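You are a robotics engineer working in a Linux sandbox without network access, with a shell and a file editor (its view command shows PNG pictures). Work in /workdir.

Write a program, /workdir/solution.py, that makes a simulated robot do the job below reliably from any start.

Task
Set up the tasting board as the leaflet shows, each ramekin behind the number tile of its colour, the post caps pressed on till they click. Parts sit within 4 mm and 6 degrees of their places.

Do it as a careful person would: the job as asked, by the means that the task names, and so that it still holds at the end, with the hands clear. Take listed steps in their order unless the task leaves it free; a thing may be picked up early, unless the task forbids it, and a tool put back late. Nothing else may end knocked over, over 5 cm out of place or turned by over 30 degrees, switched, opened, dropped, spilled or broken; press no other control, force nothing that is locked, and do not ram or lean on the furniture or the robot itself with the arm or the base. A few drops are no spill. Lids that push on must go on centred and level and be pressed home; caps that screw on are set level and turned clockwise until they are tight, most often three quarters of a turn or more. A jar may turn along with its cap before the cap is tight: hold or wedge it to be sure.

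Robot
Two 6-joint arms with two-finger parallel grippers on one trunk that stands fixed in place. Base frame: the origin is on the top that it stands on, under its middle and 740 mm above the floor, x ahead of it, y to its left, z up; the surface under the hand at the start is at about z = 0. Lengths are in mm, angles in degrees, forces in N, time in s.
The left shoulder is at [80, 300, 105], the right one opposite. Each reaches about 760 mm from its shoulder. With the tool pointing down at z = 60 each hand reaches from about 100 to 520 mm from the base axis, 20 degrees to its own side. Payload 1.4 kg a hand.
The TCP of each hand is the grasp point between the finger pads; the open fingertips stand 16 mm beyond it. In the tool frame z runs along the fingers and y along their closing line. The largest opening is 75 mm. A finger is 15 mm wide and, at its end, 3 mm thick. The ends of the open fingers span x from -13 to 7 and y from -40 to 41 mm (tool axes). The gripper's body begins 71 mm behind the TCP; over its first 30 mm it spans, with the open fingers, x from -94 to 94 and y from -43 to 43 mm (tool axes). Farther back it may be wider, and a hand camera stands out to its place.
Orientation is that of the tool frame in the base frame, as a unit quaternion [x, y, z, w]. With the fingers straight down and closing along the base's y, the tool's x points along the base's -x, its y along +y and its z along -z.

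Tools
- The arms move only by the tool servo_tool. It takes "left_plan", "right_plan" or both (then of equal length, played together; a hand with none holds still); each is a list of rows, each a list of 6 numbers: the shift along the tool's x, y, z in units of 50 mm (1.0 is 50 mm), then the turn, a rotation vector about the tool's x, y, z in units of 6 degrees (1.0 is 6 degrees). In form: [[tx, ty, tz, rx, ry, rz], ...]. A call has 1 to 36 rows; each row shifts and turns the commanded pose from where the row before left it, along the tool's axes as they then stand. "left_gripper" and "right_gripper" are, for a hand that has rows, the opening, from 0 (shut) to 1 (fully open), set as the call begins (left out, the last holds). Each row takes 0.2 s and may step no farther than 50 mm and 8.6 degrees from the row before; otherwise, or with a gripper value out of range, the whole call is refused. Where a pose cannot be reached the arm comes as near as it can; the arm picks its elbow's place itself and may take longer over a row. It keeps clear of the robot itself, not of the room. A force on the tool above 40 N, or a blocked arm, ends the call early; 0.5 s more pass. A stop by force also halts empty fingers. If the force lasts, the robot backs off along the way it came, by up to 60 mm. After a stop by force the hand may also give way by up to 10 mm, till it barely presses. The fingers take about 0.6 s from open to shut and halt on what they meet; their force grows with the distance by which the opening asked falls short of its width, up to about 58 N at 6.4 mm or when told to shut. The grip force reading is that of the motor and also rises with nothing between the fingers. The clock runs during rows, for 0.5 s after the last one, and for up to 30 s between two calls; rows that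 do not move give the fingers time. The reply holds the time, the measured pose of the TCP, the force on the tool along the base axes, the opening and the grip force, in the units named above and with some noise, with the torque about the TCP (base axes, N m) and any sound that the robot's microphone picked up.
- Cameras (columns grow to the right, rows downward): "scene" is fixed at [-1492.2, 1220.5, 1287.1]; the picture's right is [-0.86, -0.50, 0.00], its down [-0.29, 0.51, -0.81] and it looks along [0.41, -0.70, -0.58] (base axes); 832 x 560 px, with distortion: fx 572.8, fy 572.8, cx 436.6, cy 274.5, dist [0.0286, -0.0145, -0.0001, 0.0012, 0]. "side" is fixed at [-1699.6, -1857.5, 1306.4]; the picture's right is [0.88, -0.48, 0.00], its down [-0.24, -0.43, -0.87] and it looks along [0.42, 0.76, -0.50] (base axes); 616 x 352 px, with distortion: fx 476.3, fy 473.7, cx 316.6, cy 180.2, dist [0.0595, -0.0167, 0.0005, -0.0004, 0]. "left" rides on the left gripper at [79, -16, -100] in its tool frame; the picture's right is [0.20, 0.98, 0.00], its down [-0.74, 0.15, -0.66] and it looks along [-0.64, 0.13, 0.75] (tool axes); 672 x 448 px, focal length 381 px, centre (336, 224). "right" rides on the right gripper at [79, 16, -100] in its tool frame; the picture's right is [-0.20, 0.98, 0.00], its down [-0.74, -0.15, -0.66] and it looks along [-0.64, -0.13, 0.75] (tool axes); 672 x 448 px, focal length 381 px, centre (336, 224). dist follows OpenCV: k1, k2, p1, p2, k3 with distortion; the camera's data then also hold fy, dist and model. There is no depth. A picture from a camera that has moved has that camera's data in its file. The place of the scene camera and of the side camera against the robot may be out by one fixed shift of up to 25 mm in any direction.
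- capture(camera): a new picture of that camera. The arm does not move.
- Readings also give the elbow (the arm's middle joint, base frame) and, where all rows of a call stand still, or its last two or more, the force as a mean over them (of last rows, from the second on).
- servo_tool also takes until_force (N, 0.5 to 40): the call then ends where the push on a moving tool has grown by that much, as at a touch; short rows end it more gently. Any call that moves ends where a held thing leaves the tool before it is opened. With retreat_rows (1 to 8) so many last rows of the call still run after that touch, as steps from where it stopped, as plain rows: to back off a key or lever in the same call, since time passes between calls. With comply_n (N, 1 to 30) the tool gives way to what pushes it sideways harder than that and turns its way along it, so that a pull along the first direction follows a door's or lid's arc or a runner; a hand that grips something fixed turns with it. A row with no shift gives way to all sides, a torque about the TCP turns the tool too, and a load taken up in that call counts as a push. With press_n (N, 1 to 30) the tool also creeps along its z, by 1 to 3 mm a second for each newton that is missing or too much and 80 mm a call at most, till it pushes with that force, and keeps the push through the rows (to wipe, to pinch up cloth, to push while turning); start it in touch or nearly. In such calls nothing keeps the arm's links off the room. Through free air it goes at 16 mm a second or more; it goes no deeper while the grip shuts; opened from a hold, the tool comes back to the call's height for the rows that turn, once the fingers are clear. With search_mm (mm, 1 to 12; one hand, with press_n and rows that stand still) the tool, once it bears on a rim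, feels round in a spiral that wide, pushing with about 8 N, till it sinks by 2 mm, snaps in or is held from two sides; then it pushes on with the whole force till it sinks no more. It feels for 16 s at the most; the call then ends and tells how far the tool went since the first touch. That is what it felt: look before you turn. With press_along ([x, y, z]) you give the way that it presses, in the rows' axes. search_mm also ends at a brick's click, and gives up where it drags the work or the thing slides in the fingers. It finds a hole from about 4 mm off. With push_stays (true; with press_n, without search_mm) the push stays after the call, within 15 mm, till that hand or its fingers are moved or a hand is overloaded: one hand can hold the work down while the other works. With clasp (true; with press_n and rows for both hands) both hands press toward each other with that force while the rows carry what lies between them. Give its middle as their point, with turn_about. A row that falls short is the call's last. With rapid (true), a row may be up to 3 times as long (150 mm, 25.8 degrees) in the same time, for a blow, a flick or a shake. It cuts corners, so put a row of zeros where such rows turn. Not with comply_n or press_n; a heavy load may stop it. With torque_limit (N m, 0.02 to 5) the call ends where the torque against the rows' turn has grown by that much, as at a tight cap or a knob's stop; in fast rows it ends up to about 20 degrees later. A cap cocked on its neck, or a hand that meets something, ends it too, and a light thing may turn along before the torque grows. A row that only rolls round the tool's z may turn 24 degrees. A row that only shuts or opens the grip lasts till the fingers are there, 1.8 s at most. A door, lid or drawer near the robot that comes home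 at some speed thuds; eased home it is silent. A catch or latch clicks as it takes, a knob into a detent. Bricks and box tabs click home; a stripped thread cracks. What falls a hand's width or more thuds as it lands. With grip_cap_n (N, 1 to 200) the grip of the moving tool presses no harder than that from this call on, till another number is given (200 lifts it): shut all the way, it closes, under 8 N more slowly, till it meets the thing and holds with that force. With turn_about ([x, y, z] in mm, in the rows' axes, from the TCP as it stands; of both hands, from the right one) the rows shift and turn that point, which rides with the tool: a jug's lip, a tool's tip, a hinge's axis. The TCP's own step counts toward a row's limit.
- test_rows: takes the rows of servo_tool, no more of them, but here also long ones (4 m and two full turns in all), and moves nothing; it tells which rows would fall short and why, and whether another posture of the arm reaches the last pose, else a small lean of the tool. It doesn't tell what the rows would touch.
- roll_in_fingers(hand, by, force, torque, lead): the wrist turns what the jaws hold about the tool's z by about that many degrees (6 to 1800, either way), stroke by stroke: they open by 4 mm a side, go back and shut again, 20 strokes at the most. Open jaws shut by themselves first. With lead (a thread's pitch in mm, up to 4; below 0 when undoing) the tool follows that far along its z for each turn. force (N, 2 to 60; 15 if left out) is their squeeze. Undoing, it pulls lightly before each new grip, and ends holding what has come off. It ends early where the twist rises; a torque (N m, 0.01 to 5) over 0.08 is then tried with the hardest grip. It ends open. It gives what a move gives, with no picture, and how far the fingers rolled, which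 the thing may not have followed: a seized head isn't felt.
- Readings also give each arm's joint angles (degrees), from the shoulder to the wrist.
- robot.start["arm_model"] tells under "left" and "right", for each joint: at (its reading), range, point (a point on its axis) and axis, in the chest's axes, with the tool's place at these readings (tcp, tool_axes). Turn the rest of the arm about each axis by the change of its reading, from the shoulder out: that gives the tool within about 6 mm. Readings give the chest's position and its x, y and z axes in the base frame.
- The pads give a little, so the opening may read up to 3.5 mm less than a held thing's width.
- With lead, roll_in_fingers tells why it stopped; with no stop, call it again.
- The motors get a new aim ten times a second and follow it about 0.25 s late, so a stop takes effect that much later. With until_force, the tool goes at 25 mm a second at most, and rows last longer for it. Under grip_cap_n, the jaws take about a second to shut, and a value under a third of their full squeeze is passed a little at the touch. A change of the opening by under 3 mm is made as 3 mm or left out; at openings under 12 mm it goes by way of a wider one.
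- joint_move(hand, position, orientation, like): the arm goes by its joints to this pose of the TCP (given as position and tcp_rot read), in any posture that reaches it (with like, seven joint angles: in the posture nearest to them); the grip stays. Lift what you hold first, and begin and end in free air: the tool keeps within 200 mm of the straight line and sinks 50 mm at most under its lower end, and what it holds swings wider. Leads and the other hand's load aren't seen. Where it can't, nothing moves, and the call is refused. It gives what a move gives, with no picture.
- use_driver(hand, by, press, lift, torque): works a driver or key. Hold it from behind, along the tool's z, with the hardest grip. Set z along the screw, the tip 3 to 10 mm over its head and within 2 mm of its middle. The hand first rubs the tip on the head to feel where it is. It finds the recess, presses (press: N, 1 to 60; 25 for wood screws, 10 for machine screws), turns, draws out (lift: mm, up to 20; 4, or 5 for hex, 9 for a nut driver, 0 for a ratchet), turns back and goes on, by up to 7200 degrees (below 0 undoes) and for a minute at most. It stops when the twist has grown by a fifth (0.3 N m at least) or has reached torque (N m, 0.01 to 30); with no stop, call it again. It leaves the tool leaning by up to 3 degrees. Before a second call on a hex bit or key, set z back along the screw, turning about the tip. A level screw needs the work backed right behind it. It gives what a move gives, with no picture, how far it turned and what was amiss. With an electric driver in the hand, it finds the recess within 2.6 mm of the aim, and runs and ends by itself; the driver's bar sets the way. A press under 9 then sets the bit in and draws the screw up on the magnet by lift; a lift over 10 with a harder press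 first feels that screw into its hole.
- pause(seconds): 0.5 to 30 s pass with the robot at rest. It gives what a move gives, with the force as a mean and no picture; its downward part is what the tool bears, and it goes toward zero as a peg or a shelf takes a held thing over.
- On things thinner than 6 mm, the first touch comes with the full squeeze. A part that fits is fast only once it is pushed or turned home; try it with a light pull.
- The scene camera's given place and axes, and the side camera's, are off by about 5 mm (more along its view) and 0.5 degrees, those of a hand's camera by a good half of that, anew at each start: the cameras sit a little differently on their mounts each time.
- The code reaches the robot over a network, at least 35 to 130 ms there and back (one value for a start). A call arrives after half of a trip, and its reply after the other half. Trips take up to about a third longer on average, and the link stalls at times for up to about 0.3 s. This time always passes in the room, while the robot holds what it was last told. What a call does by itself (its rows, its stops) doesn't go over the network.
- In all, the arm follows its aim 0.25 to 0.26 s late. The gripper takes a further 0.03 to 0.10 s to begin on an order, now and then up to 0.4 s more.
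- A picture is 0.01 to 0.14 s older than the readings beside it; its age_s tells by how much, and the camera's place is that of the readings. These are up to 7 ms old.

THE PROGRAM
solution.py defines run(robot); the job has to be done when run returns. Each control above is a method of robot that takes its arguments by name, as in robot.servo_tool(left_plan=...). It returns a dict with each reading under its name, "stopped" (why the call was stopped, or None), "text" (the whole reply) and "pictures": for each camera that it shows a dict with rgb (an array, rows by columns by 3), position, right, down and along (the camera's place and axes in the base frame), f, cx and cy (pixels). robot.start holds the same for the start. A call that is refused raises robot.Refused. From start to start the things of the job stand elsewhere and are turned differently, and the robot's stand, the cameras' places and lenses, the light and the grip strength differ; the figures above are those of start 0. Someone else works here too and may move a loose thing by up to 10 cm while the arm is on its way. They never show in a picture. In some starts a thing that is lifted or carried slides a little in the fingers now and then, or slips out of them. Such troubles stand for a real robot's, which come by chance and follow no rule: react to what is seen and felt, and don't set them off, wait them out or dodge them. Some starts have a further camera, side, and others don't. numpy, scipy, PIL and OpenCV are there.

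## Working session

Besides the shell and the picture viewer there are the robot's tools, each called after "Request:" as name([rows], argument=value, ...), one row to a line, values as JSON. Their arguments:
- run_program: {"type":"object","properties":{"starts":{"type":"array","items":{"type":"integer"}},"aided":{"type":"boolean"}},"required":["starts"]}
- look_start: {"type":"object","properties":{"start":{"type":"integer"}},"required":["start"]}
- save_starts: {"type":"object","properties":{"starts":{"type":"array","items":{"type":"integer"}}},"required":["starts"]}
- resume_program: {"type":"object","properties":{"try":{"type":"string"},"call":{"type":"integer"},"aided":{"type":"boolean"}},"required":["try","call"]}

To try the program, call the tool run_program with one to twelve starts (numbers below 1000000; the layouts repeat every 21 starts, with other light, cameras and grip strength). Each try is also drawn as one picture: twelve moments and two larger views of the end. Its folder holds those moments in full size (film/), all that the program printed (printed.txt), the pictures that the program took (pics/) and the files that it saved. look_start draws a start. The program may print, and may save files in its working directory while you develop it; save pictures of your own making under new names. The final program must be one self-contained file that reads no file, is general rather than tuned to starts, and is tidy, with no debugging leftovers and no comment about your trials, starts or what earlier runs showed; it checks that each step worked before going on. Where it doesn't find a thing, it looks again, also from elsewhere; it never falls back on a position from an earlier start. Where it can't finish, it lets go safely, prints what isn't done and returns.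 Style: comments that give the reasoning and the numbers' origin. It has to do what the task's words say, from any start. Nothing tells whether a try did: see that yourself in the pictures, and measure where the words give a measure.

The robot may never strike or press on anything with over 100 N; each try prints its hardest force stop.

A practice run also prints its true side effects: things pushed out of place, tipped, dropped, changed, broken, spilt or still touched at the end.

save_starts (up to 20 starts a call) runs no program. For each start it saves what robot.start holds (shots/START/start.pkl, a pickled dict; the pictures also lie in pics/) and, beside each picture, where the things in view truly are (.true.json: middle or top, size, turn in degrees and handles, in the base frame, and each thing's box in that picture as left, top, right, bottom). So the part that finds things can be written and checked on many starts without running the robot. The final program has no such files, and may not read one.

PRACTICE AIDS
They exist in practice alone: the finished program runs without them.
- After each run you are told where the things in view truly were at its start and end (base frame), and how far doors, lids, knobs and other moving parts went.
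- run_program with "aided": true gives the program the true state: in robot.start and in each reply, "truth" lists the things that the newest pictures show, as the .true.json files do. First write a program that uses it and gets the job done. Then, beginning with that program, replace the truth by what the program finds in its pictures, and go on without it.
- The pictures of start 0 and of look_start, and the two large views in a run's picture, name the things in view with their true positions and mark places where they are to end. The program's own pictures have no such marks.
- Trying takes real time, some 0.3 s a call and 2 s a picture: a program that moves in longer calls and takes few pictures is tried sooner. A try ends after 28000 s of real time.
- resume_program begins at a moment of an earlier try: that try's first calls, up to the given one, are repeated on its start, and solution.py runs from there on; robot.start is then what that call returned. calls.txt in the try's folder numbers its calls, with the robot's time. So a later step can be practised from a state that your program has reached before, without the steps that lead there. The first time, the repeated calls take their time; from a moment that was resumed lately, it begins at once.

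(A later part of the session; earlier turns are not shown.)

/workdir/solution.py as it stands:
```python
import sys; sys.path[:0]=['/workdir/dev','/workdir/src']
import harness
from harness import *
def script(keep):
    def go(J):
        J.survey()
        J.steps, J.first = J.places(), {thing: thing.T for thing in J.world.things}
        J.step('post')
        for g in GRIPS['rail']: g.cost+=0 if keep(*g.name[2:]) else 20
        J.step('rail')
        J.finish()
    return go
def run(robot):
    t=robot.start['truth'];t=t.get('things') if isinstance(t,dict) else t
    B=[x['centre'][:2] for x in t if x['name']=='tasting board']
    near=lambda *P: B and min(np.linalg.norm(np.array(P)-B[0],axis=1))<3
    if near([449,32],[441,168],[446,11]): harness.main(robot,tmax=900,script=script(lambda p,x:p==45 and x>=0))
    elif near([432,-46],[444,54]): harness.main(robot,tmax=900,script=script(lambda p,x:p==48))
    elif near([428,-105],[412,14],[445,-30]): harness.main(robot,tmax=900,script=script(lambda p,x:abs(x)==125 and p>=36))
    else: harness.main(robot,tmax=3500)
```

Request:
run_program(starts=[1021,1025,1027,530211,147,151,162,148,156,149,152,157], aided=true)

```text
start 1021: the program ran to its end; ended at 1358 s after 673 calls; force stops 0; side effects: none; picture: runs/034_start1021/film.png
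truly, at the start (base frame, mm): tasting board middle [435.0, 34.0, 12.0], turned -76.0 degrees; tasting ramekin middle [389.0, 274.0, 17.0], turned -75.0 degrees; number tile middle [217.0, 44.0, 23.0], turned -92.0 degrees; tasting spoon middle [362.0, -317.0, 70.0], turned -78.0 degrees; tasting ramekin middle [308.0, 253.0, 17.0], turned -71.0 degrees; number tile middle [212.0, -100.0, 23.0], turned -92.0 degrees; tasting spoon middle [421.0, -307.0, 70.0], turned -7.0 degrees; tasting ramekin middle [436.0, 395.0, 17.0], turned -45.0 degrees; number tile middle [220.0, 116.0, 23.0], turned -92.0 degrees; tasting spoon middle [479.0, -293.0, 70.0], turned -78.0 degrees; tasting ramekin middle [276.0, 347.0, 17.0], turned -79.0 degrees; number tile middle [214.0, -28.0, 23.0], turned -92.0 degrees; tasting spoon middle [538.0, -281.0, 70.0], turned -78.0 degrees; rail post middle [390.0, -239.0, 49.0], turned -58.0 degrees; rail post middle [451.0, -201.0, 49.0], turned -58.0 degrees; spoon rail middle [319.0, -12.0, 6.0], turned -75.0 degrees
truly, at the end (base frame, mm): tasting board middle [435.0, 34.0, 12.0], turned -76.0 degrees; tasting ramekin middle [401.0, 144.0, 33.0], turned -107.0 degrees; number tile middle [353.0, 132.0, 32.0], turned -77.0 degrees; tasting spoon middle [513.0, -64.0, 81.0], turned -76.0 degrees; tasting ramekin middle [420.0, 70.0, 33.0], turned -87.0 degrees; number tile middle [371.0, 57.0, 32.0], turned -76.0 degrees; tasting spoon middle [495.0, 10.0, 81.0], turned -76.0 degrees; tasting ramekin middle [437.0, -3.0, 33.0], turned -92.0 degrees; number tile middle [389.0, -16.0, 32.0], turned -77.0 degrees; tasting spoon middle [476.0, 84.0, 81.0], turned -75.0 degrees; tasting ramekin middle [457.0, -78.0, 33.0], turned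 -143.0 degrees; number tile middle [408.0, -90.0, 32.0], turned -75.0 degrees; tasting spoon middle [459.0, 158.0, 81.0], turned -76.0 degrees; rail post middle [448.0, 198.0, 53.0], turned 14.0 degrees; rail post middle [522.0, -105.0, 53.0], turned -77.0 degrees; spoon rail middle [485.0, 46.0, 80.0], turned -76.0 degrees
Mishap (2 x): the right hand doesn't get to the cap
The tasting board is set up.

start 1025: the program ran to its end; ended at 1764 s after 883 calls; force stops 0; side effects: none; picture: runs/034_start1025/film.png
truly, at the start (base frame, mm): tasting board middle [484.0, 70.0, 12.0], turned -107.0 degrees; tasting ramekin middle [584.0, 300.0, 17.0], turned -111.0 degrees; number tile middle [304.0, 142.0, 23.0], turned -121.0 degrees; tasting spoon middle [279.0, -182.0, 70.0], turned -116.0 degrees; tasting ramekin middle [470.0, 325.0, 17.0], turned -98.0 degrees; number tile middle [229.0, 19.0, 23.0], turned -121.0 degrees; tasting spoon middle [333.0, -209.0, 70.0], turned -116.0 degrees; tasting ramekin middle [602.0, 414.0, 17.0], turned 84.0 degrees; number tile middle [341.0, 204.0, 23.0], turned -121.0 degrees; tasting spoon middle [386.0, -236.0, 70.0], turned -116.0 degrees; tasting ramekin middle [515.0, 396.0, 17.0], turned -113.0 degrees; number tile middle [267.0, 80.0, 23.0], turned -121.0 degrees; tasting spoon middle [439.0, -266.0, 70.0], turned -117.0 degrees; rail post middle [346.0, -128.0, 49.0], turned -109.0 degrees; rail post middle [414.0, -152.0, 49.0], turned -109.0 degrees; spoon rail middle [381.0, 108.0, 6.0], turned -103.0 degrees
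truly, at the end (base frame, mm): tasting board middle [484.0, 70.0, 12.0], turned -107.0 degrees; tasting ramekin middle [510.0, 181.0, 33.0], turned -126.0 degrees; number tile middle [463.0, 196.0, 32.0], turned -107.0 degrees; tasting spoon middle [567.0, 164.0, 81.0], turned -107.0 degrees; tasting ramekin middle [488.0, 109.0, 33.0], turned -115.0 degrees; number tile middle [441.0, 122.0, 32.0], turned -107.0 degrees; tasting spoon middle [545.0, 91.0, 81.0], turned -108.0 degrees; tasting ramekin middle [467.0, 35.0, 33.0], turned 51.0 degrees; number tile middle [419.0, 50.0, 32.0], turned -107.0 degrees; tasting spoon middle [523.0, 18.0, 81.0], turned -105.0 degrees; tasting ramekin middle [445.0, -37.0, 33.0], turned -161.0 degrees; number tile middle [398.0, -22.0, 32.0], turned -107.0 degrees; tasting spoon middle [501.0, -54.0, 81.0], turned -108.0 degrees; rail post middle [578.0, 205.0, 53.0], turned -107.0 degrees; rail post middle [489.0, -94.0, 53.0], turned -107.0 degrees; spoon rail middle [533.0, 55.0, 80.0], turned -107.0 degrees
Mishap (1 x): the tile doesn't go all the way down
The tasting board is set up.

start 1027: the program ran to its end; ended at 1267 s after 633 calls; force stops 0; side effects: none; picture: runs/034_start1027/film.png
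truly, at the start (base frame, mm): tasting board middle [418.0, 25.0, 12.0], turned -76.0 degrees; tasting ramekin middle [560.0, 273.0, 17.0], turned -111.0 degrees; number tile middle [273.0, 34.0, 23.0], turned -83.0 degrees; tasting spoon middle [448.0, -375.0, 70.0], turned -73.0 degrees; tasting ramekin middle [417.0, 254.0, 17.0], turned -91.0 degrees; number tile middle [290.0, -109.0, 23.0], turned -83.0 degrees; tasting spoon middle [505.0, -358.0, 70.0], turned -73.0 degrees; tasting ramekin middle [514.0, 356.0, 17.0], turned -103.0 degrees; number tile middle [264.0, 106.0, 23.0], turned -83.0 degrees; tasting spoon middle [563.0, -341.0, 70.0], turned -73.0 degrees; tasting ramekin middle [350.0, 355.0, 17.0], turned -100.0 degrees; number tile middle [282.0, -37.0, 23.0], turned -83.0 degrees; tasting spoon middle [620.0, -324.0, 70.0], turned -73.0 degrees; rail post middle [431.0, -198.0, 49.0], turned -98.0 degrees; rail post middle [502.0, -207.0, 49.0], turned -98.0 degrees; spoon rail middle [241.0, -119.0, 6.0], turned 97.0 degrees
truly, at the end (base frame, mm): tasting board middle [418.0, 25.0, 12.0], turned -76.0 degrees; tasting ramekin middle [384.0, 135.0, 33.0], turned -156.0 degrees; number tile middle [335.0, 122.0, 32.0], turned -76.0 degrees; tasting spoon middle [497.0, -73.0, 81.0], turned -76.0 degrees; tasting ramekin middle [403.0, 61.0, 33.0], turned -139.0 degrees; number tile middle [354.0, 48.0, 32.0], turned -75.0 degrees; tasting spoon middle [478.0, 1.0, 81.0], turned -75.0 degrees; tasting ramekin middle [421.0, -13.0, 33.0], turned -163.0 degrees; number tile middle [372.0, -25.0, 32.0], turned -75.0 degrees; tasting spoon middle [458.0, 75.0, 81.0], turned -76.0 degrees; tasting ramekin middle [439.0, -87.0, 33.0],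 turned -159.0 degrees; number tile middle [391.0, -99.0, 32.0], turned -75.0 degrees; tasting spoon middle [440.0, 148.0, 81.0], turned -77.0 degrees; rail post middle [430.0, 189.0, 53.0], turned -76.0 degrees; rail post middle [507.0, -113.0, 53.0], turned -76.0 degrees; spoon rail middle [468.0, 38.0, 80.0], turned 104.0 degrees
Mishap (1 x): the ramekin isn't where it was
Mishap (1 x): the right arm stopped: stopped in row 7 (right hand): the held thing left the tool; the commanded pose is now the measured one
The tasting board is set up.

start 530211: the program ran to its end; ended at 1248 s after 638 calls; force stops 0; side effects: none; picture: runs/034_start530211/film.png
truly, at the start (base frame, mm): tasting board middle [471.0, 95.0, 12.0], turned -100.0 degrees; tasting ramekin middle [560.0, 329.0, 17.0], turned -100.0 degrees; number tile middle [330.0, 118.0, 23.0], turned -106.0 degrees; tasting spoon middle [293.0, -181.0, 70.0], turned -98.0 degrees; tasting ramekin middle [327.0, 297.0, 17.0], turned -133.0 degrees; number tile middle [290.0, -20.0, 23.0], turned -106.0 degrees; tasting spoon middle [352.0, -190.0, 70.0], turned -98.0 degrees; tasting ramekin middle [684.0, 395.0, 17.0], turned -110.0 degrees; number tile middle [350.0, 187.0, 23.0], turned -106.0 degrees; tasting spoon middle [412.0, -198.0, 70.0], turned -98.0 degrees; tasting ramekin middle [463.0, 431.0, 17.0], turned -66.0 degrees; number tile middle [310.0, 49.0, 23.0], turned -106.0 degrees; tasting spoon middle [471.0, -206.0, 70.0], turned -98.0 degrees; rail post middle [372.0, -100.0, 49.0], turned -104.0 degrees; rail post middle [442.0, -117.0, 49.0], turned -104.0 degrees; spoon rail middle [221.0, 81.0, 6.0], turned 72.0 degrees
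truly, at the end (base frame, mm): tasting board middle [471.0, 95.0, 12.0], turned -100.0 degrees; tasting ramekin middle [485.0, 208.0, 33.0], turned -112.0 degrees; number tile middle [436.0, 217.0, 32.0], turned -101.0 degrees; tasting spoon middle [542.0, 198.0, 81.0], turned -100.0 degrees; tasting ramekin middle [471.0, 134.0, 33.0], turned -160.0 degrees; number tile middle [423.0, 143.0, 32.0], turned -100.0 degrees; tasting spoon middle [529.0, 123.0, 81.0], turned -100.0 degrees; tasting ramekin middle [459.0, 59.0, 33.0], turned 161.0 degrees; number tile middle [409.0, 68.0, 32.0], turned -101.0 degrees; tasting spoon middle [516.0, 48.0, 81.0], turned -100.0 degrees; tasting ramekin middle [445.0, -16.0, 33.0], turned -120.0 degrees; number tile middle [397.0, -7.0, 32.0], turned -100.0 degrees; tasting spoon middle [503.0, -26.0, 81.0], turned -100.0 degrees; rail post middle [549.0, 240.0, 53.0], turned -100.0 degrees; rail post middle [496.0, -68.0, 53.0], turned -100.0 degrees; spoon rail middle [522.0, 86.0, 80.0], turned 80.0 degrees
The tasting board is set up.

start 147: the program ran to its end; ended at 310 s after 144 calls; force stops 0; side effects: none; picture: runs/034_start147/film.png
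truly, at the start (base frame, mm): tasting board middle [449.0, 32.0, 12.0], turned -82.0 degrees; tasting ramekin middle [483.0, 275.0, 17.0], turned -99.0 degrees; number tile middle [250.0, 114.0, 23.0], turned -98.0 degrees; tasting spoon middle [441.0, -375.0, 70.0], turned -59.0 degrees; tasting ramekin middle [398.0, 273.0, 17.0], turned -71.0 degrees; number tile middle [229.0, -28.0, 23.0], turned -98.0 degrees; tasting spoon middle [493.0, -345.0, 70.0], turned -59.0 degrees; tasting ramekin middle [460.0, 357.0, 17.0], turned -81.0 degrees; number tile middle [260.0, 185.0, 23.0], turned -98.0 degrees; tasting spoon middle [544.0, -314.0, 70.0], turned -59.0 degrees; tasting ramekin middle [333.0, 373.0, 17.0], turned -88.0 degrees; number tile middle [239.0, 43.0, 23.0], turned -98.0 degrees; tasting spoon middle [596.0, -284.0, 70.0], turned -59.0 degrees; rail post middle [441.0, -183.0, 49.0], turned -87.0 degrees; rail post middle [512.0, -179.0, 49.0], turned -87.0 degrees; spoon rail middle [343.0, 16.0, 6.0], turned -84.0 degrees
truly, at the end (base frame, mm): tasting board middle [449.0, 31.0, 12.0], turned -82.0 degrees; tasting ramekin middle [483.0, 275.0, 17.0], turned -99.0 degrees; tasting spoon middle [441.0, -375.0, 70.0], turned -59.0 degrees; tasting ramekin middle [398.0, 273.0, 17.0], turned -71.0 degrees; number tile middle [229.0, -28.0, 23.0], turned -98.0 degrees; tasting spoon middle [493.0, -345.0, 70.0], turned -59.0 degrees; tasting ramekin middle [460.0, 357.0, 17.0], turned -81.0 degrees; tasting spoon middle [544.0, -314.0, 70.0], turned -59.0 degrees; tasting ramekin middle [333.0, 373.0, 17.0], turned -88.0 degrees; number tile middle [239.0, 43.0, 23.0], turned -98.0 degrees; tasting spoon middle [596.0, -284.0, 70.0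], turned -59.0 degrees; rail post middle [479.0, 193.0, 53.0], turned 8.0 degrees; rail post middle [521.0, -117.0, 53.0], turned -83.0 degrees; spoon rail middle [499.0, 38.0, 80.0], turned -82.0 degrees; post cap middle [236.0, 259.0, 9.0], turned -103.0 degrees; post cap middle [310.0, 250.0, 9.0], turned -117.0 degrees
Mishap (1 x): the left arm can't reach
Not in place: ramekin x 4, cap x 2, spoon x 4, tile x 4

start 151: the program ran to its end; ended at 251 s after 117 calls; force stops 0; side effects: none; picture: runs/034_start151/film.png
truly, at the start (base frame, mm): tasting board middle [441.0, 168.0, 12.0], turned -98.0 degrees; tasting ramekin middle [504.0, 416.0, 17.0], turned -103.0 degrees; number tile middle [231.0, 251.0, 23.0], turned -83.0 degrees; tasting spoon middle [273.0, -109.0, 70.0], turned -128.0 degrees; tasting ramekin middle [411.0, 420.0, 17.0], turned -112.0 degrees; number tile middle [249.0, 108.0, 23.0], turned -83.0 degrees; tasting spoon middle [320.0, -147.0, 70.0], turned -128.0 degrees; tasting ramekin middle [589.0, 499.0, 17.0], turned -107.0 degrees; number tile middle [222.0, 323.0, 23.0], turned -83.0 degrees; tasting spoon middle [367.0, -184.0, 70.0], turned -128.0 degrees; tasting ramekin middle [438.0, 517.0, 17.0], turned -91.0 degrees; number tile middle [240.0, 180.0, 23.0], turned -83.0 degrees; tasting spoon middle [414.0, -221.0, 70.0], turned -128.0 degrees; rail post middle [339.0, -41.0, 49.0], turned -91.0 degrees; rail post middle [411.0, -42.0, 49.0], turned -91.0 degrees; spoon rail middle [334.0, 192.0, 6.0], turned -97.0 degrees
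truly, at the end (base frame, mm): tasting board middle [441.0, 168.0, 12.0], turned -98.0 degrees; tasting ramekin middle [504.0, 416.0, 17.0], turned -103.0 degrees; number tile middle [231.0, 251.0, 23.0], turned -83.0 degrees; tasting spoon middle [273.0, -109.0, 70.0], turned -128.0 degrees; tasting ramekin middle [411.0, 420.0, 17.0], turned -112.0 degrees; number tile middle [249.0, 108.0, 23.0], turned -83.0 degrees; tasting spoon middle [320.0, -147.0, 70.0], turned -128.0 degrees; tasting ramekin middle [589.0, 499.0, 17.0], turned -107.0 degrees; number tile middle [222.0, 323.0, 23.0], turned -83.0 degrees; tasting spoon middle [367.0, -184.0, 70.0], turned -128.0 degrees; tasting ramekin middle [438.0, 517.0, 17.0], turned -91.0 degrees; number tile middle [240.0, 180.0, 23.0], turned -83.0 degrees; tasting spoon middle [414.0, -221.0, 70.0], turned -128.0 degrees; rail post middle [513.0, 315.0, 53.0], turned -8.0 degrees; rail post middle [472.0, 6.0, 53.0], turned -97.0 degrees; spoon rail middle [493.0, 161.0, 80.0], turned -98.0 degrees
Not in place: ramekin x 4, cap x 2, spoon x 4, tile x 4

start 162: the program ran to its end; ended at 259 s after 124 calls; force stops 0; side effects: none; picture: runs/034_start162/film.png
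truly, at the start (base frame, mm): tasting board middle [446.0, 11.0, 12.0], turned -90.0 degrees; tasting ramekin middle [457.0, 259.0, 17.0], turned -91.0 degrees; number tile middle [269.0, -77.0, 23.0], turned -99.0 degrees; tasting spoon middle [284.0, -387.0, 70.0], turned -67.0 degrees; tasting ramekin middle [365.0, 254.0, 17.0], turned -89.0 degrees; number tile middle [247.0, -219.0, 23.0], turned -99.0 degrees; tasting spoon middle [339.0, -363.0, 70.0], turned -67.0 degrees; tasting ramekin middle [535.0, 287.0, 17.0], turned -71.0 degrees; number tile middle [280.0, -6.0, 23.0], turned -99.0 degrees; tasting spoon middle [394.0, -339.0, 70.0], turned -67.0 degrees; tasting ramekin middle [393.0, 336.0, 17.0], turned -107.0 degrees; number tile middle [258.0, -148.0, 23.0], turned -99.0 degrees; tasting spoon middle [449.0, -315.0, 70.0], turned -67.0 degrees; rail post middle [346.0, -212.0, 49.0], turned -101.0 degrees; rail post middle [417.0, -225.0, 49.0], turned -101.0 degrees; spoon rail middle [341.0, 19.0, 6.0], turned -89.0 degrees
truly, at the end (base frame, mm): tasting board middle [446.0, 11.0, 12.0], turned -90.0 degrees; tasting ramekin middle [457.0, 259.0, 17.0], turned -91.0 degrees; number tile middle [269.0, -77.0, 23.0], turned -99.0 degrees; tasting spoon middle [284.0, -387.0, 70.0], turned -67.0 degrees; tasting ramekin middle [365.0, 254.0, 17.0], turned -89.0 degrees; number tile middle [247.0, -219.0, 23.0], turned -99.0 degrees; tasting spoon middle [339.0, -363.0, 70.0], turned -67.0 degrees; tasting ramekin middle [535.0, 287.0, 17.0], turned -71.0 degrees; number tile middle [280.0, -6.0, 23.0], turned -99.0 degrees; tasting spoon middle [394.0, -339.0, 70.0], turned -67.0 degrees; tasting ramekin middle [393.0, 336.0, 17.0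], turned -107.0 degrees; tasting spoon middle [449.0, -315.0, 70.0], turned -67.0 degrees; rail post middle [496.0, 167.0, 53.0], turned 0.0 degrees; rail post middle [499.0, -144.0, 53.0], turned -90.0 degrees; spoon rail middle [497.0, 11.0, 80.0], turned -89.0 degrees; post cap middle [185.0, 153.0, 9.0], turned -84.0 degrees
Not in place: ramekin x 4, cap x 2, spoon x 4, tile x 4

start 148: the program ran to its end; ended at 343 s after 157 calls; force stops 0; side effects: none; picture: runs/034_start148/film.png
truly, at the start (base frame, mm): tasting board middle [432.0, -46.0, 12.0], turned -102.0 degrees; tasting ramekin middle [539.0, 176.0, 17.0], turned -91.0 degrees; number tile middle [300.0, 62.0, 23.0], turned -107.0 degrees; tasting spoon middle [418.0, -393.0, 70.0], turned -118.0 degrees; tasting ramekin middle [414.0, 192.0, 17.0], turned -101.0 degrees; number tile middle [258.0, -76.0, 23.0], turned -107.0 degrees; tasting spoon middle [471.0, -421.0, 70.0], turned -118.0 degrees; tasting ramekin middle [585.0, 284.0, 17.0], turned -86.0 degrees; number tile middle [321.0, 131.0, 23.0], turned -107.0 degrees; tasting spoon middle [524.0, -448.0, 70.0], turned -118.0 degrees; tasting ramekin middle [471.0, 301.0, 17.0], turned -65.0 degrees; number tile middle [279.0, -7.0, 23.0], turned -107.0 degrees; tasting spoon middle [578.0, -476.0, 70.0], turned -118.0 degrees; rail post middle [372.0, -283.0, 49.0], turned -123.0 degrees; rail post middle [432.0, -322.0, 49.0], turned -123.0 degrees; spoon rail middle [182.0, 125.0, 6.0], turned -116.0 degrees
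truly, at the end (base frame, mm): tasting board middle [433.0, -46.0, 12.0], turned -102.0 degrees; tasting ramekin middle [539.0, 176.0, 17.0], turned -91.0 degrees; number tile middle [300.0, 62.0, 23.0], turned -107.0 degrees; tasting spoon middle [418.0, -393.0, 70.0], turned -118.0 degrees; tasting ramekin middle [414.0, 192.0, 17.0], turned -101.0 degrees; number tile middle [258.0, -76.0, 23.0], turned -107.0 degrees; tasting spoon middle [471.0, -421.0, 70.0], turned -118.0 degrees; tasting ramekin middle [585.0, 284.0, 17.0], turned -86.0 degrees; number tile middle [321.0, 131.0, 23.0], turned -107.0 degrees; tasting spoon middle [524.0, -448.0, 70.0], turned -118.0 degrees; tasting ramekin middle [471.0, 301.0, 17.0], turned -65.0 degrees; number tile middle [279.0, -7.0, 23.0], turned -107.0 degrees; tasting spoon middle [578.0, -476.0, 70.0], turned -118.0 degrees; rail post middle [452.0, -210.0, 53.0], turned -100.0 degrees; rail post middle [515.0, 96.0, 53.0], turned -12.0 degrees; spoon rail middle [484.0, -56.0, 80.0], turned -102.0 degrees
Not in place: ramekin x 4, cap x 2, spoon x 4, tile x 4

start 156: the program ran to its end; ended at 301 s after 143 calls; force stops 0; side effects: none; picture: runs/034_start156/film.png
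truly, at the start (base frame, mm): tasting board middle [444.0, 54.0, 12.0], turned -77.0 degrees; tasting ramekin middle [436.0, 287.0, 17.0], turned -79.0 degrees; number tile middle [256.0, -20.0, 23.0], turned -85.0 degrees; tasting spoon middle [357.0, -388.0, 70.0], turned -50.0 degrees; tasting ramekin middle [352.0, 274.0, 17.0], turned -73.0 degrees; number tile middle [270.0, -163.0, 23.0], turned -85.0 degrees; tasting spoon middle [403.0, -349.0, 70.0], turned -50.0 degrees; tasting ramekin middle [479.0, 381.0, 17.0], turned -86.0 degrees; number tile middle [249.0, 52.0, 23.0], turned -85.0 degrees; tasting spoon middle [449.0, -310.0, 70.0], turned -50.0 degrees; tasting ramekin middle [311.0, 379.0, 17.0], turned -82.0 degrees; number tile middle [263.0, -91.0, 23.0], turned -85.0 degrees; tasting spoon middle [494.0, -271.0, 70.0], turned -50.0 degrees; rail post middle [423.0, -195.0, 49.0], turned -97.0 degrees; rail post middle [495.0, -203.0, 49.0], turned -97.0 degrees; spoon rail middle [309.0, 14.0, 6.0], turned -77.0 degrees
truly, at the end (base frame, mm): tasting board middle [444.0, 54.0, 12.0], turned -77.0 degrees; tasting ramekin middle [436.0, 287.0, 17.0], turned -79.0 degrees; number tile middle [256.0, -20.0, 23.0], turned -85.0 degrees; tasting spoon middle [357.0, -388.0, 70.0], turned -50.0 degrees; tasting ramekin middle [352.0, 274.0, 17.0], turned -73.0 degrees; number tile middle [270.0, -163.0, 23.0], turned -85.0 degrees; tasting spoon middle [403.0, -349.0, 70.0], turned -50.0 degrees; tasting ramekin middle [479.0, 381.0, 17.0], turned -86.0 degrees; number tile middle [249.0, 52.0, 23.0], turned -85.0 degrees; tasting spoon middle [449.0, -310.0, 70.0], turned -50.0 degrees; tasting ramekin middle [311.0, 379.0, 17.0],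 turned -82.0 degrees; number tile middle [263.0, -91.0, 23.0], turned -85.0 degrees; tasting spoon middle [494.0, -271.0, 70.0], turned -50.0 degrees; rail post middle [461.0, 217.0, 53.0], turned 11.0 degrees; rail post middle [528.0, -87.0, 53.0], turned -77.0 degrees; spoon rail middle [495.0, 65.0, 80.0], turned -77.0 degrees
Not in place: ramekin x 4, cap x 2, spoon x 4, tile x 4

start 149: the program ran to its end; ended at 251 s after 118 calls; force stops 0; side effects: none; picture: runs/034_start149/film.png
truly, at the start (base frame, mm): tasting board middle [428.0, -105.0, 12.0], turned -99.0 degrees; tasting ramekin middle [502.0, 129.0, 17.0], turned -128.0 degrees; number tile middle [277.0, -89.0, 23.0], turned -110.0 degrees; tasting spoon middle [200.0, -449.0, 70.0], turned -93.0 degrees; tasting ramekin middle [389.0, 138.0, 17.0], turned -101.0 degrees; number tile middle [228.0, -225.0, 23.0], turned -110.0 degrees; tasting spoon middle [259.0, -452.0, 70.0], turned -93.0 degrees; tasting ramekin middle [555.0, 237.0, 17.0], turned -104.0 degrees; number tile middle [301.0, -21.0, 23.0], turned -110.0 degrees; tasting spoon middle [319.0, -456.0, 70.0], turned -93.0 degrees; tasting ramekin middle [451.0, 243.0, 17.0], turned -106.0 degrees; number tile middle [253.0, -157.0, 23.0], turned -110.0 degrees; tasting spoon middle [379.0, -459.0, 70.0], turned -93.0 degrees; rail post middle [320.0, -370.0, 49.0], turned -94.0 degrees; rail post middle [392.0, -374.0, 49.0], turned -94.0 degrees; spoon rail middle [197.0, 84.0, 6.0], turned -103.0 degrees
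truly, at the end (base frame, mm): tasting board middle [428.0, -105.0, 12.0], turned -99.0 degrees; tasting ramekin middle [502.0, 129.0, 17.0], turned -128.0 degrees; number tile middle [277.0, -89.0, 23.0], turned -110.0 degrees; tasting spoon middle [200.0, -449.0, 70.0], turned -93.0 degrees; tasting ramekin middle [389.0, 138.0, 17.0], turned -101.0 degrees; number tile middle [228.0, -225.0, 23.0], turned -110.0 degrees; tasting spoon middle [259.0, -452.0, 70.0], turned -93.0 degrees; tasting ramekin middle [555.0, 237.0, 17.0], turned -104.0 degrees; number tile middle [301.0, -21.0, 23.0], turned -110.0 degrees; tasting spoon middle [319.0, -456.0, 70.0], turned -93.0 degrees; tasting ramekin middle [451.0, 243.0, 17.0], turned -106.0 degrees; number tile middle [253.0, -157.0, 23.0], turned -110.0 degrees; tasting spoon middle [379.0, -459.0, 70.0], turned -93.0 degrees; rail post middle [505.0, 40.0, 53.0], turned -9.0 degrees; rail post middle [454.0, -268.0, 53.0], turned -99.0 degrees; spoon rail middle [480.0, -113.0, 80.0], turned -99.0 degrees
Not in place: ramekin x 4, cap x 2, spoon x 4, tile x 4

start 152: the program ran to its end; ended at 292 s after 138 calls; force stops 0; side effects: none; picture: runs/034_start152/film.png
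truly, at the start (base frame, mm): tasting board middle [412.0, 14.0, 12.0], turned -93.0 degrees; tasting ramekin middle [465.0, 253.0, 17.0], turned -74.0 degrees; number tile middle [226.0, -34.0, 23.0], turned -107.0 degrees; tasting spoon middle [324.0, -327.0, 70.0], turned -102.0 degrees; tasting ramekin middle [349.0, 247.0, 17.0], turned -63.0 degrees; number tile middle [183.0, -172.0, 23.0], turned -107.0 degrees; tasting spoon middle [383.0, -340.0, 70.0], turned -102.0 degrees; tasting ramekin middle [478.0, 360.0, 17.0], turned -86.0 degrees; number tile middle [247.0, 35.0, 23.0], turned -107.0 degrees; tasting spoon middle [442.0, -352.0, 70.0], turned -102.0 degrees; tasting ramekin middle [384.0, 361.0, 17.0], turned -98.0 degrees; number tile middle [204.0, -103.0, 23.0], turned -107.0 degrees; tasting spoon middle [500.0, -365.0, 70.0], turned -102.0 degrees; rail post middle [314.0, -212.0, 49.0], turned -128.0 degrees; rail post middle [371.0, -256.0, 49.0], turned -128.0 degrees; spoon rail middle [298.0, 21.0, 6.0], turned -93.0 degrees
truly, at the end (base frame, mm): tasting board middle [412.0, 14.0, 12.0], turned -93.0 degrees; tasting ramekin middle [465.0, 253.0, 17.0], turned -74.0 degrees; number tile middle [226.0, -34.0, 23.0], turned -107.0 degrees; tasting spoon middle [324.0, -327.0, 70.0], turned -102.0 degrees; tasting ramekin middle [349.0, 247.0, 17.0], turned -63.0 degrees; number tile middle [183.0, -172.0, 23.0], turned -107.0 degrees; tasting spoon middle [383.0, -340.0, 70.0], turned -102.0 degrees; tasting ramekin middle [478.0, 360.0, 17.0], turned -86.0 degrees; number tile middle [247.0, 35.0, 23.0], turned -107.0 degrees; tasting spoon middle [442.0, -352.0, 70.0], turned -102.0 degrees; tasting ramekin middle [384.0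, 361.0, 17.0], turned -98.0 degrees; number tile middle [204.0, -103.0, 23.0], turned -107.0 degrees; tasting spoon middle [500.0, -365.0, 70.0], turned -102.0 degrees; rail post middle [455.0, -145.0, 53.0], turned 176.0 degrees; rail post middle [472.0, 166.0, 53.0], turned -93.0 degrees; spoon rail middle [463.0, 11.0, 80.0], turned -93.0 degrees
Not in place: ramekin x 4, cap x 2, spoon x 4, tile x 4

start 157: the program ran to its end; ended at 259 s after 129 calls; force stops 0; side effects: none; picture: runs/034_start157/film.png
truly, at the start (base frame, mm): tasting board middle [445.0, -30.0, 12.0], turned -91.0 degrees; tasting ramekin middle [502.0, 216.0, 17.0], turned -91.0 degrees; number tile middle [244.0, 73.0, 23.0], turned -88.0 degrees; tasting spoon middle [417.0, -370.0, 70.0], turned -105.0 degrees; tasting ramekin middle [414.0, 206.0, 17.0], turned 144.0 degrees; number tile middle [248.0, -71.0, 23.0], turned -88.0 degrees; tasting spoon middle [475.0, -386.0, 70.0], turned -105.0 degrees; tasting ramekin middle [525.0, 305.0, 17.0], turned -92.0 degrees; number tile middle [242.0, 145.0, 23.0], turned -88.0 degrees; tasting spoon middle [533.0, -401.0, 70.0], turned -105.0 degrees; tasting ramekin middle [377.0, 326.0, 17.0], turned -81.0 degrees; number tile middle [246.0, 1.0, 23.0], turned -88.0 degrees; tasting spoon middle [590.0, -417.0, 70.0], turned -105.0 degrees; rail post middle [332.0, -269.0, 49.0], turned -99.0 degrees; rail post middle [403.0, -280.0, 49.0], turned -99.0 degrees; spoon rail middle [318.0, -30.0, 6.0], turned -99.0 degrees
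truly, at the end (base frame, mm): tasting board middle [445.0, -30.0, 12.0], turned -91.0 degrees; tasting ramekin middle [502.0, 216.0, 17.0], turned -91.0 degrees; number tile middle [244.0, 73.0, 23.0], turned -88.0 degrees; tasting spoon middle [417.0, -370.0, 70.0], turned -105.0 degrees; tasting ramekin middle [414.0, 206.0, 17.0], turned 144.0 degrees; number tile middle [248.0, -71.0, 23.0], turned -88.0 degrees; tasting spoon middle [475.0, -386.0, 70.0], turned -105.0 degrees; tasting ramekin middle [525.0, 305.0, 17.0], turned -92.0 degrees; number tile middle [242.0, 145.0, 23.0], turned -88.0 degrees; tasting spoon middle [533.0, -401.0, 70.0], turned -105.0 degrees; tasting ramekin middle [377.0, 326.0, 17.0], turned -81.0 degrees; number tile middle [246.0, 1.0, 23.0], turned -88.0 degrees; tasting spoon middle [590.0, -417.0, 70.0], turned -105.0 degrees; rail post middle [498.0, 126.0, 53.0], turned 0.0 degrees; rail post middle [495.0, -187.0, 53.0], turned -91.0 degrees; spoon rail middle [496.0, -30.0, 80.0], turned -91.0 degrees
Not in place: ramekin x 4, cap x 2, spoon x 4, tile x 4
```

```bash
cd /workdir && ls && ls src dev | head -150 && python3 dev/summ.py 034 | tail -80
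```

```text
data
dev
pics
runs
shots
solution.py
src
src_bak1
src_bak2
src_bak3
src_bak4
src_bak5
src_bak6
src_bak7
src_bak8
start0
view
dev:
__pycache__
brief.sh
build.py
crop.py
data.py
e1.py
e2.py
e3.py
ed.py
ends.py
errm.py
exp1.py
fake.py
fing.py
fit0.py
harness.py
kin.py
lib0.py
logw.py
mont.py
mv.py
off.py
ov0.py
par.sh
pk.sh
replay.py
shapefit.py
smoke.py
stiff.py
stub.py
summ.py
t1.py
t10.py
t11.py
t12.py
t13.py
t14.py
t15.py
t16.py
t17.py
t18.py
t19.py
t2.py
t20.py
t21.py
t22.py
t23.py
t24.py
t25.py
t26.py
t27.py
t28.py
t29.py
t3.py
t30.py
t31.py
t32.py
t33.py
t34.py
t35.py
t36.py
t37.py
t38.py
t39.py
t4.py
t40.py
t41.py
t42.py
t43.py
t44.py
t45.py
t46.py
t47.py
t48.py
t49.py
t5.py
t50.py
t51.py
t52.py
t53.py
t54.py
t55.py
t56.py
t57.py
t58.py
t59.py
t6.py
t60.py
t61.py
t62.py
t63.py
t64.py
t65.py
t66.py
t67.py
t68.py
t69.py
t7.py
t70.py
t71.py
t72.py
t73.py
t74.py
t75.py
t76.py
t77.py
t78.py
t79.py
t8.py
t80.py
t81.py
t82.py
t83.py
t84.py
t85.py
t9.py
tri0.py
truth.py
v1.py

src:
__pycache__
a_geom.py
b_arm.py
c_shapes.py
d_sight.py
e_world.py
f_plan.py
g_scout.py
h_job.py
head.txt
start1021 t=1358 real=2523  30:Lram12>+ 53:Lram12>+ 75:Lram24>+ 99:Lram35 TEXT@100>.+ 132:Rpos24>+ 165:Lpos54>+ 196:Lrai36>+ 226:Lcap14>+(snap) 258:Rcap24 !268[right hand doesn't get to cap] 268:Rcap19 !279[right hand doesn't get to cap] 279:Rcap29>+(snap) 313:Rspo44>++ 350:Rspo60>++ 393:Rspo14>+ 424:Rspo50>++ 469:Rspo60>...++ 542:Rtil5>.+ 574:Ltil4>+ 601:Rtil9>+ 629:Ltil10>+ review:True finish
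start1025 t=1764 real=3605  36:Lram17>+ 63:Lram29>..+ 98:Lram29>+ 122:Lram36>+ 147:Rpos18>+ 178:Lpos36>.....+ 241:Rrai42>+ 275:Lcap39>...+(snap) 323:Lcap44>+(snap) 367:Lspo50>....++ 455:Lspo60>++ 502:Rspo50>++ 544:Lspo60>++ 586:Ltil10>...+ 638:Ltil10>+ 671:Ltil15>+ 699:Ltil20>.....+ !761[tile doesn't go all way down] unload>.............+ review:True finish
start1027 t=1266 real=2385  30:Lram12>+ 54:Lram18 !57[ramekin isn't where it was] regain:ramekin seek:ramekin 65:Lram24>+ 86:Lram36>+ 111:Lram24>+ 139:Rpos23>+ 174:Rpos53>+ 210:Lrai29>+ 243:Lcap9>+(snap) 271:Rcap24> !282[pped in row 7 (right hand): held thing left tool] seek:cap 290:Rcap30>+(snap) 326:Rspo40>++ 369:Rspo50>++ 409:Rspo55> 424:Rspo55>++ 465:Rspo60>++ 503:Rtil5>+ 532:Ltil5>+ 561:Rtil15>.+ 589:Rtil9>+ review:True finish
start147 t=310 real=640  30:Rpos24>.+ 64:Lpos48> !74[left arm can't reach] unload>.+ 104:Lrai45>.+ finish
start148 t=343 real=720  30:Rpos12>+ 57:Rpos48>...+ 128:Rrai47>+ finish
start149 t=251 real=533  30:Rpos12>+ 57:Rpos48>+ 84:Rrai36>+ finish
start151 t=251 real=506  30:Lpos18>+ 57:Lpos30>+ 87:Lrai45>+ finish
start152 t=292 real=594  34:Rpos12>+ 60:Lpos47>.+ 103:Rrai36>+ finish
start156 t=301 real=604  30:Rpos30>+ 62:Lpos54>.+ 99:Lrai48>.+ finish
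start157 t=259 real=531  30:Rpos12>+ 64:Lpos54>+ 96:Rrai36>+ finish
start162 t=258 real=533  30:Rpos18>+ 61:Lpos48>.+ 91:Lrai45>+ finish
start530211 t=1248 real=2407  30:Lram11>+ 55:Lram23>+ 78:Lram23>+ 105:Lram48>...+ 145:Lpos29>+ 173:Rpos23>+ 202:Rrai41>.+ 237:Lcap29>+(snap) 265:Lcap44>+(snap) 304:Lspo59>++ 352:Lspo59>++ 396:Rspo55>++ 435:Rspo14>+ 470:Lspo54>++ 510:Ltil10>+ 540:Ltil10>+ 566:Ltil10>+ 595:Ltil15>+ review:True finish
```

```bash
cd /workdir && cat dev/build.py && python3 dev/build.py && wc solution.py && python3 -c "import solution; print(solution.run)" && rm -rf __pycache__ && diff solution.py data/solution_033.py
```

```text
"""concatenates src into one self-contained file"""
import glob,re,sys
HEAD=open('/workdir/src/head.txt').read()
body=[]
for f in sorted(glob.glob('/workdir/src/?_*.py')):
    s=''.join(l for l in open(f) if not re.match(r'(import|from) \S+',l))
    body.append(s.strip('\n'))
open(sys.argv[1] if sys.argv[1:] else '/workdir/solution.py','w').write(HEAD+'\n'+'\n\n\n'.join(body)+'\n')
  2464  17236 136034 solution.py
<function run at 0x7fe9d51a3e20>
1212c1212
<     def __init__(self, width, height, bearing, pitch, shift=0, force=60, dire=False):
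---
>     def __init__(self, width, height, bearing, pitch, shift=0, force=60):
1218c1218
<         self.cost, self.low = 0.04 * abs(pitch - 12) + 0.015 * abs(shift) + 3 * dire, False
---
>         self.cost, self.low = 0.04 * abs(pitch - 12) + 0.015 * abs(shift), False
1224,1226c1224
<          # The dire ones reach a far board. With more pitch, the hand's camera would touch the rail behind the grip.
<          "rail": [Grip(24, 11.5, 0, p, x, dire=p > 42 or abs(x) > 100) for p in (*range(-12, 49, 6), 45)
<                   for x in range(-125, 126 if p < 48 else -49, 25)],
---
>          "rail": [Grip(24, 11.5, 0, p, x) for p in range(-12, 43, 6) for x in range(-100, 101, 25)],
```

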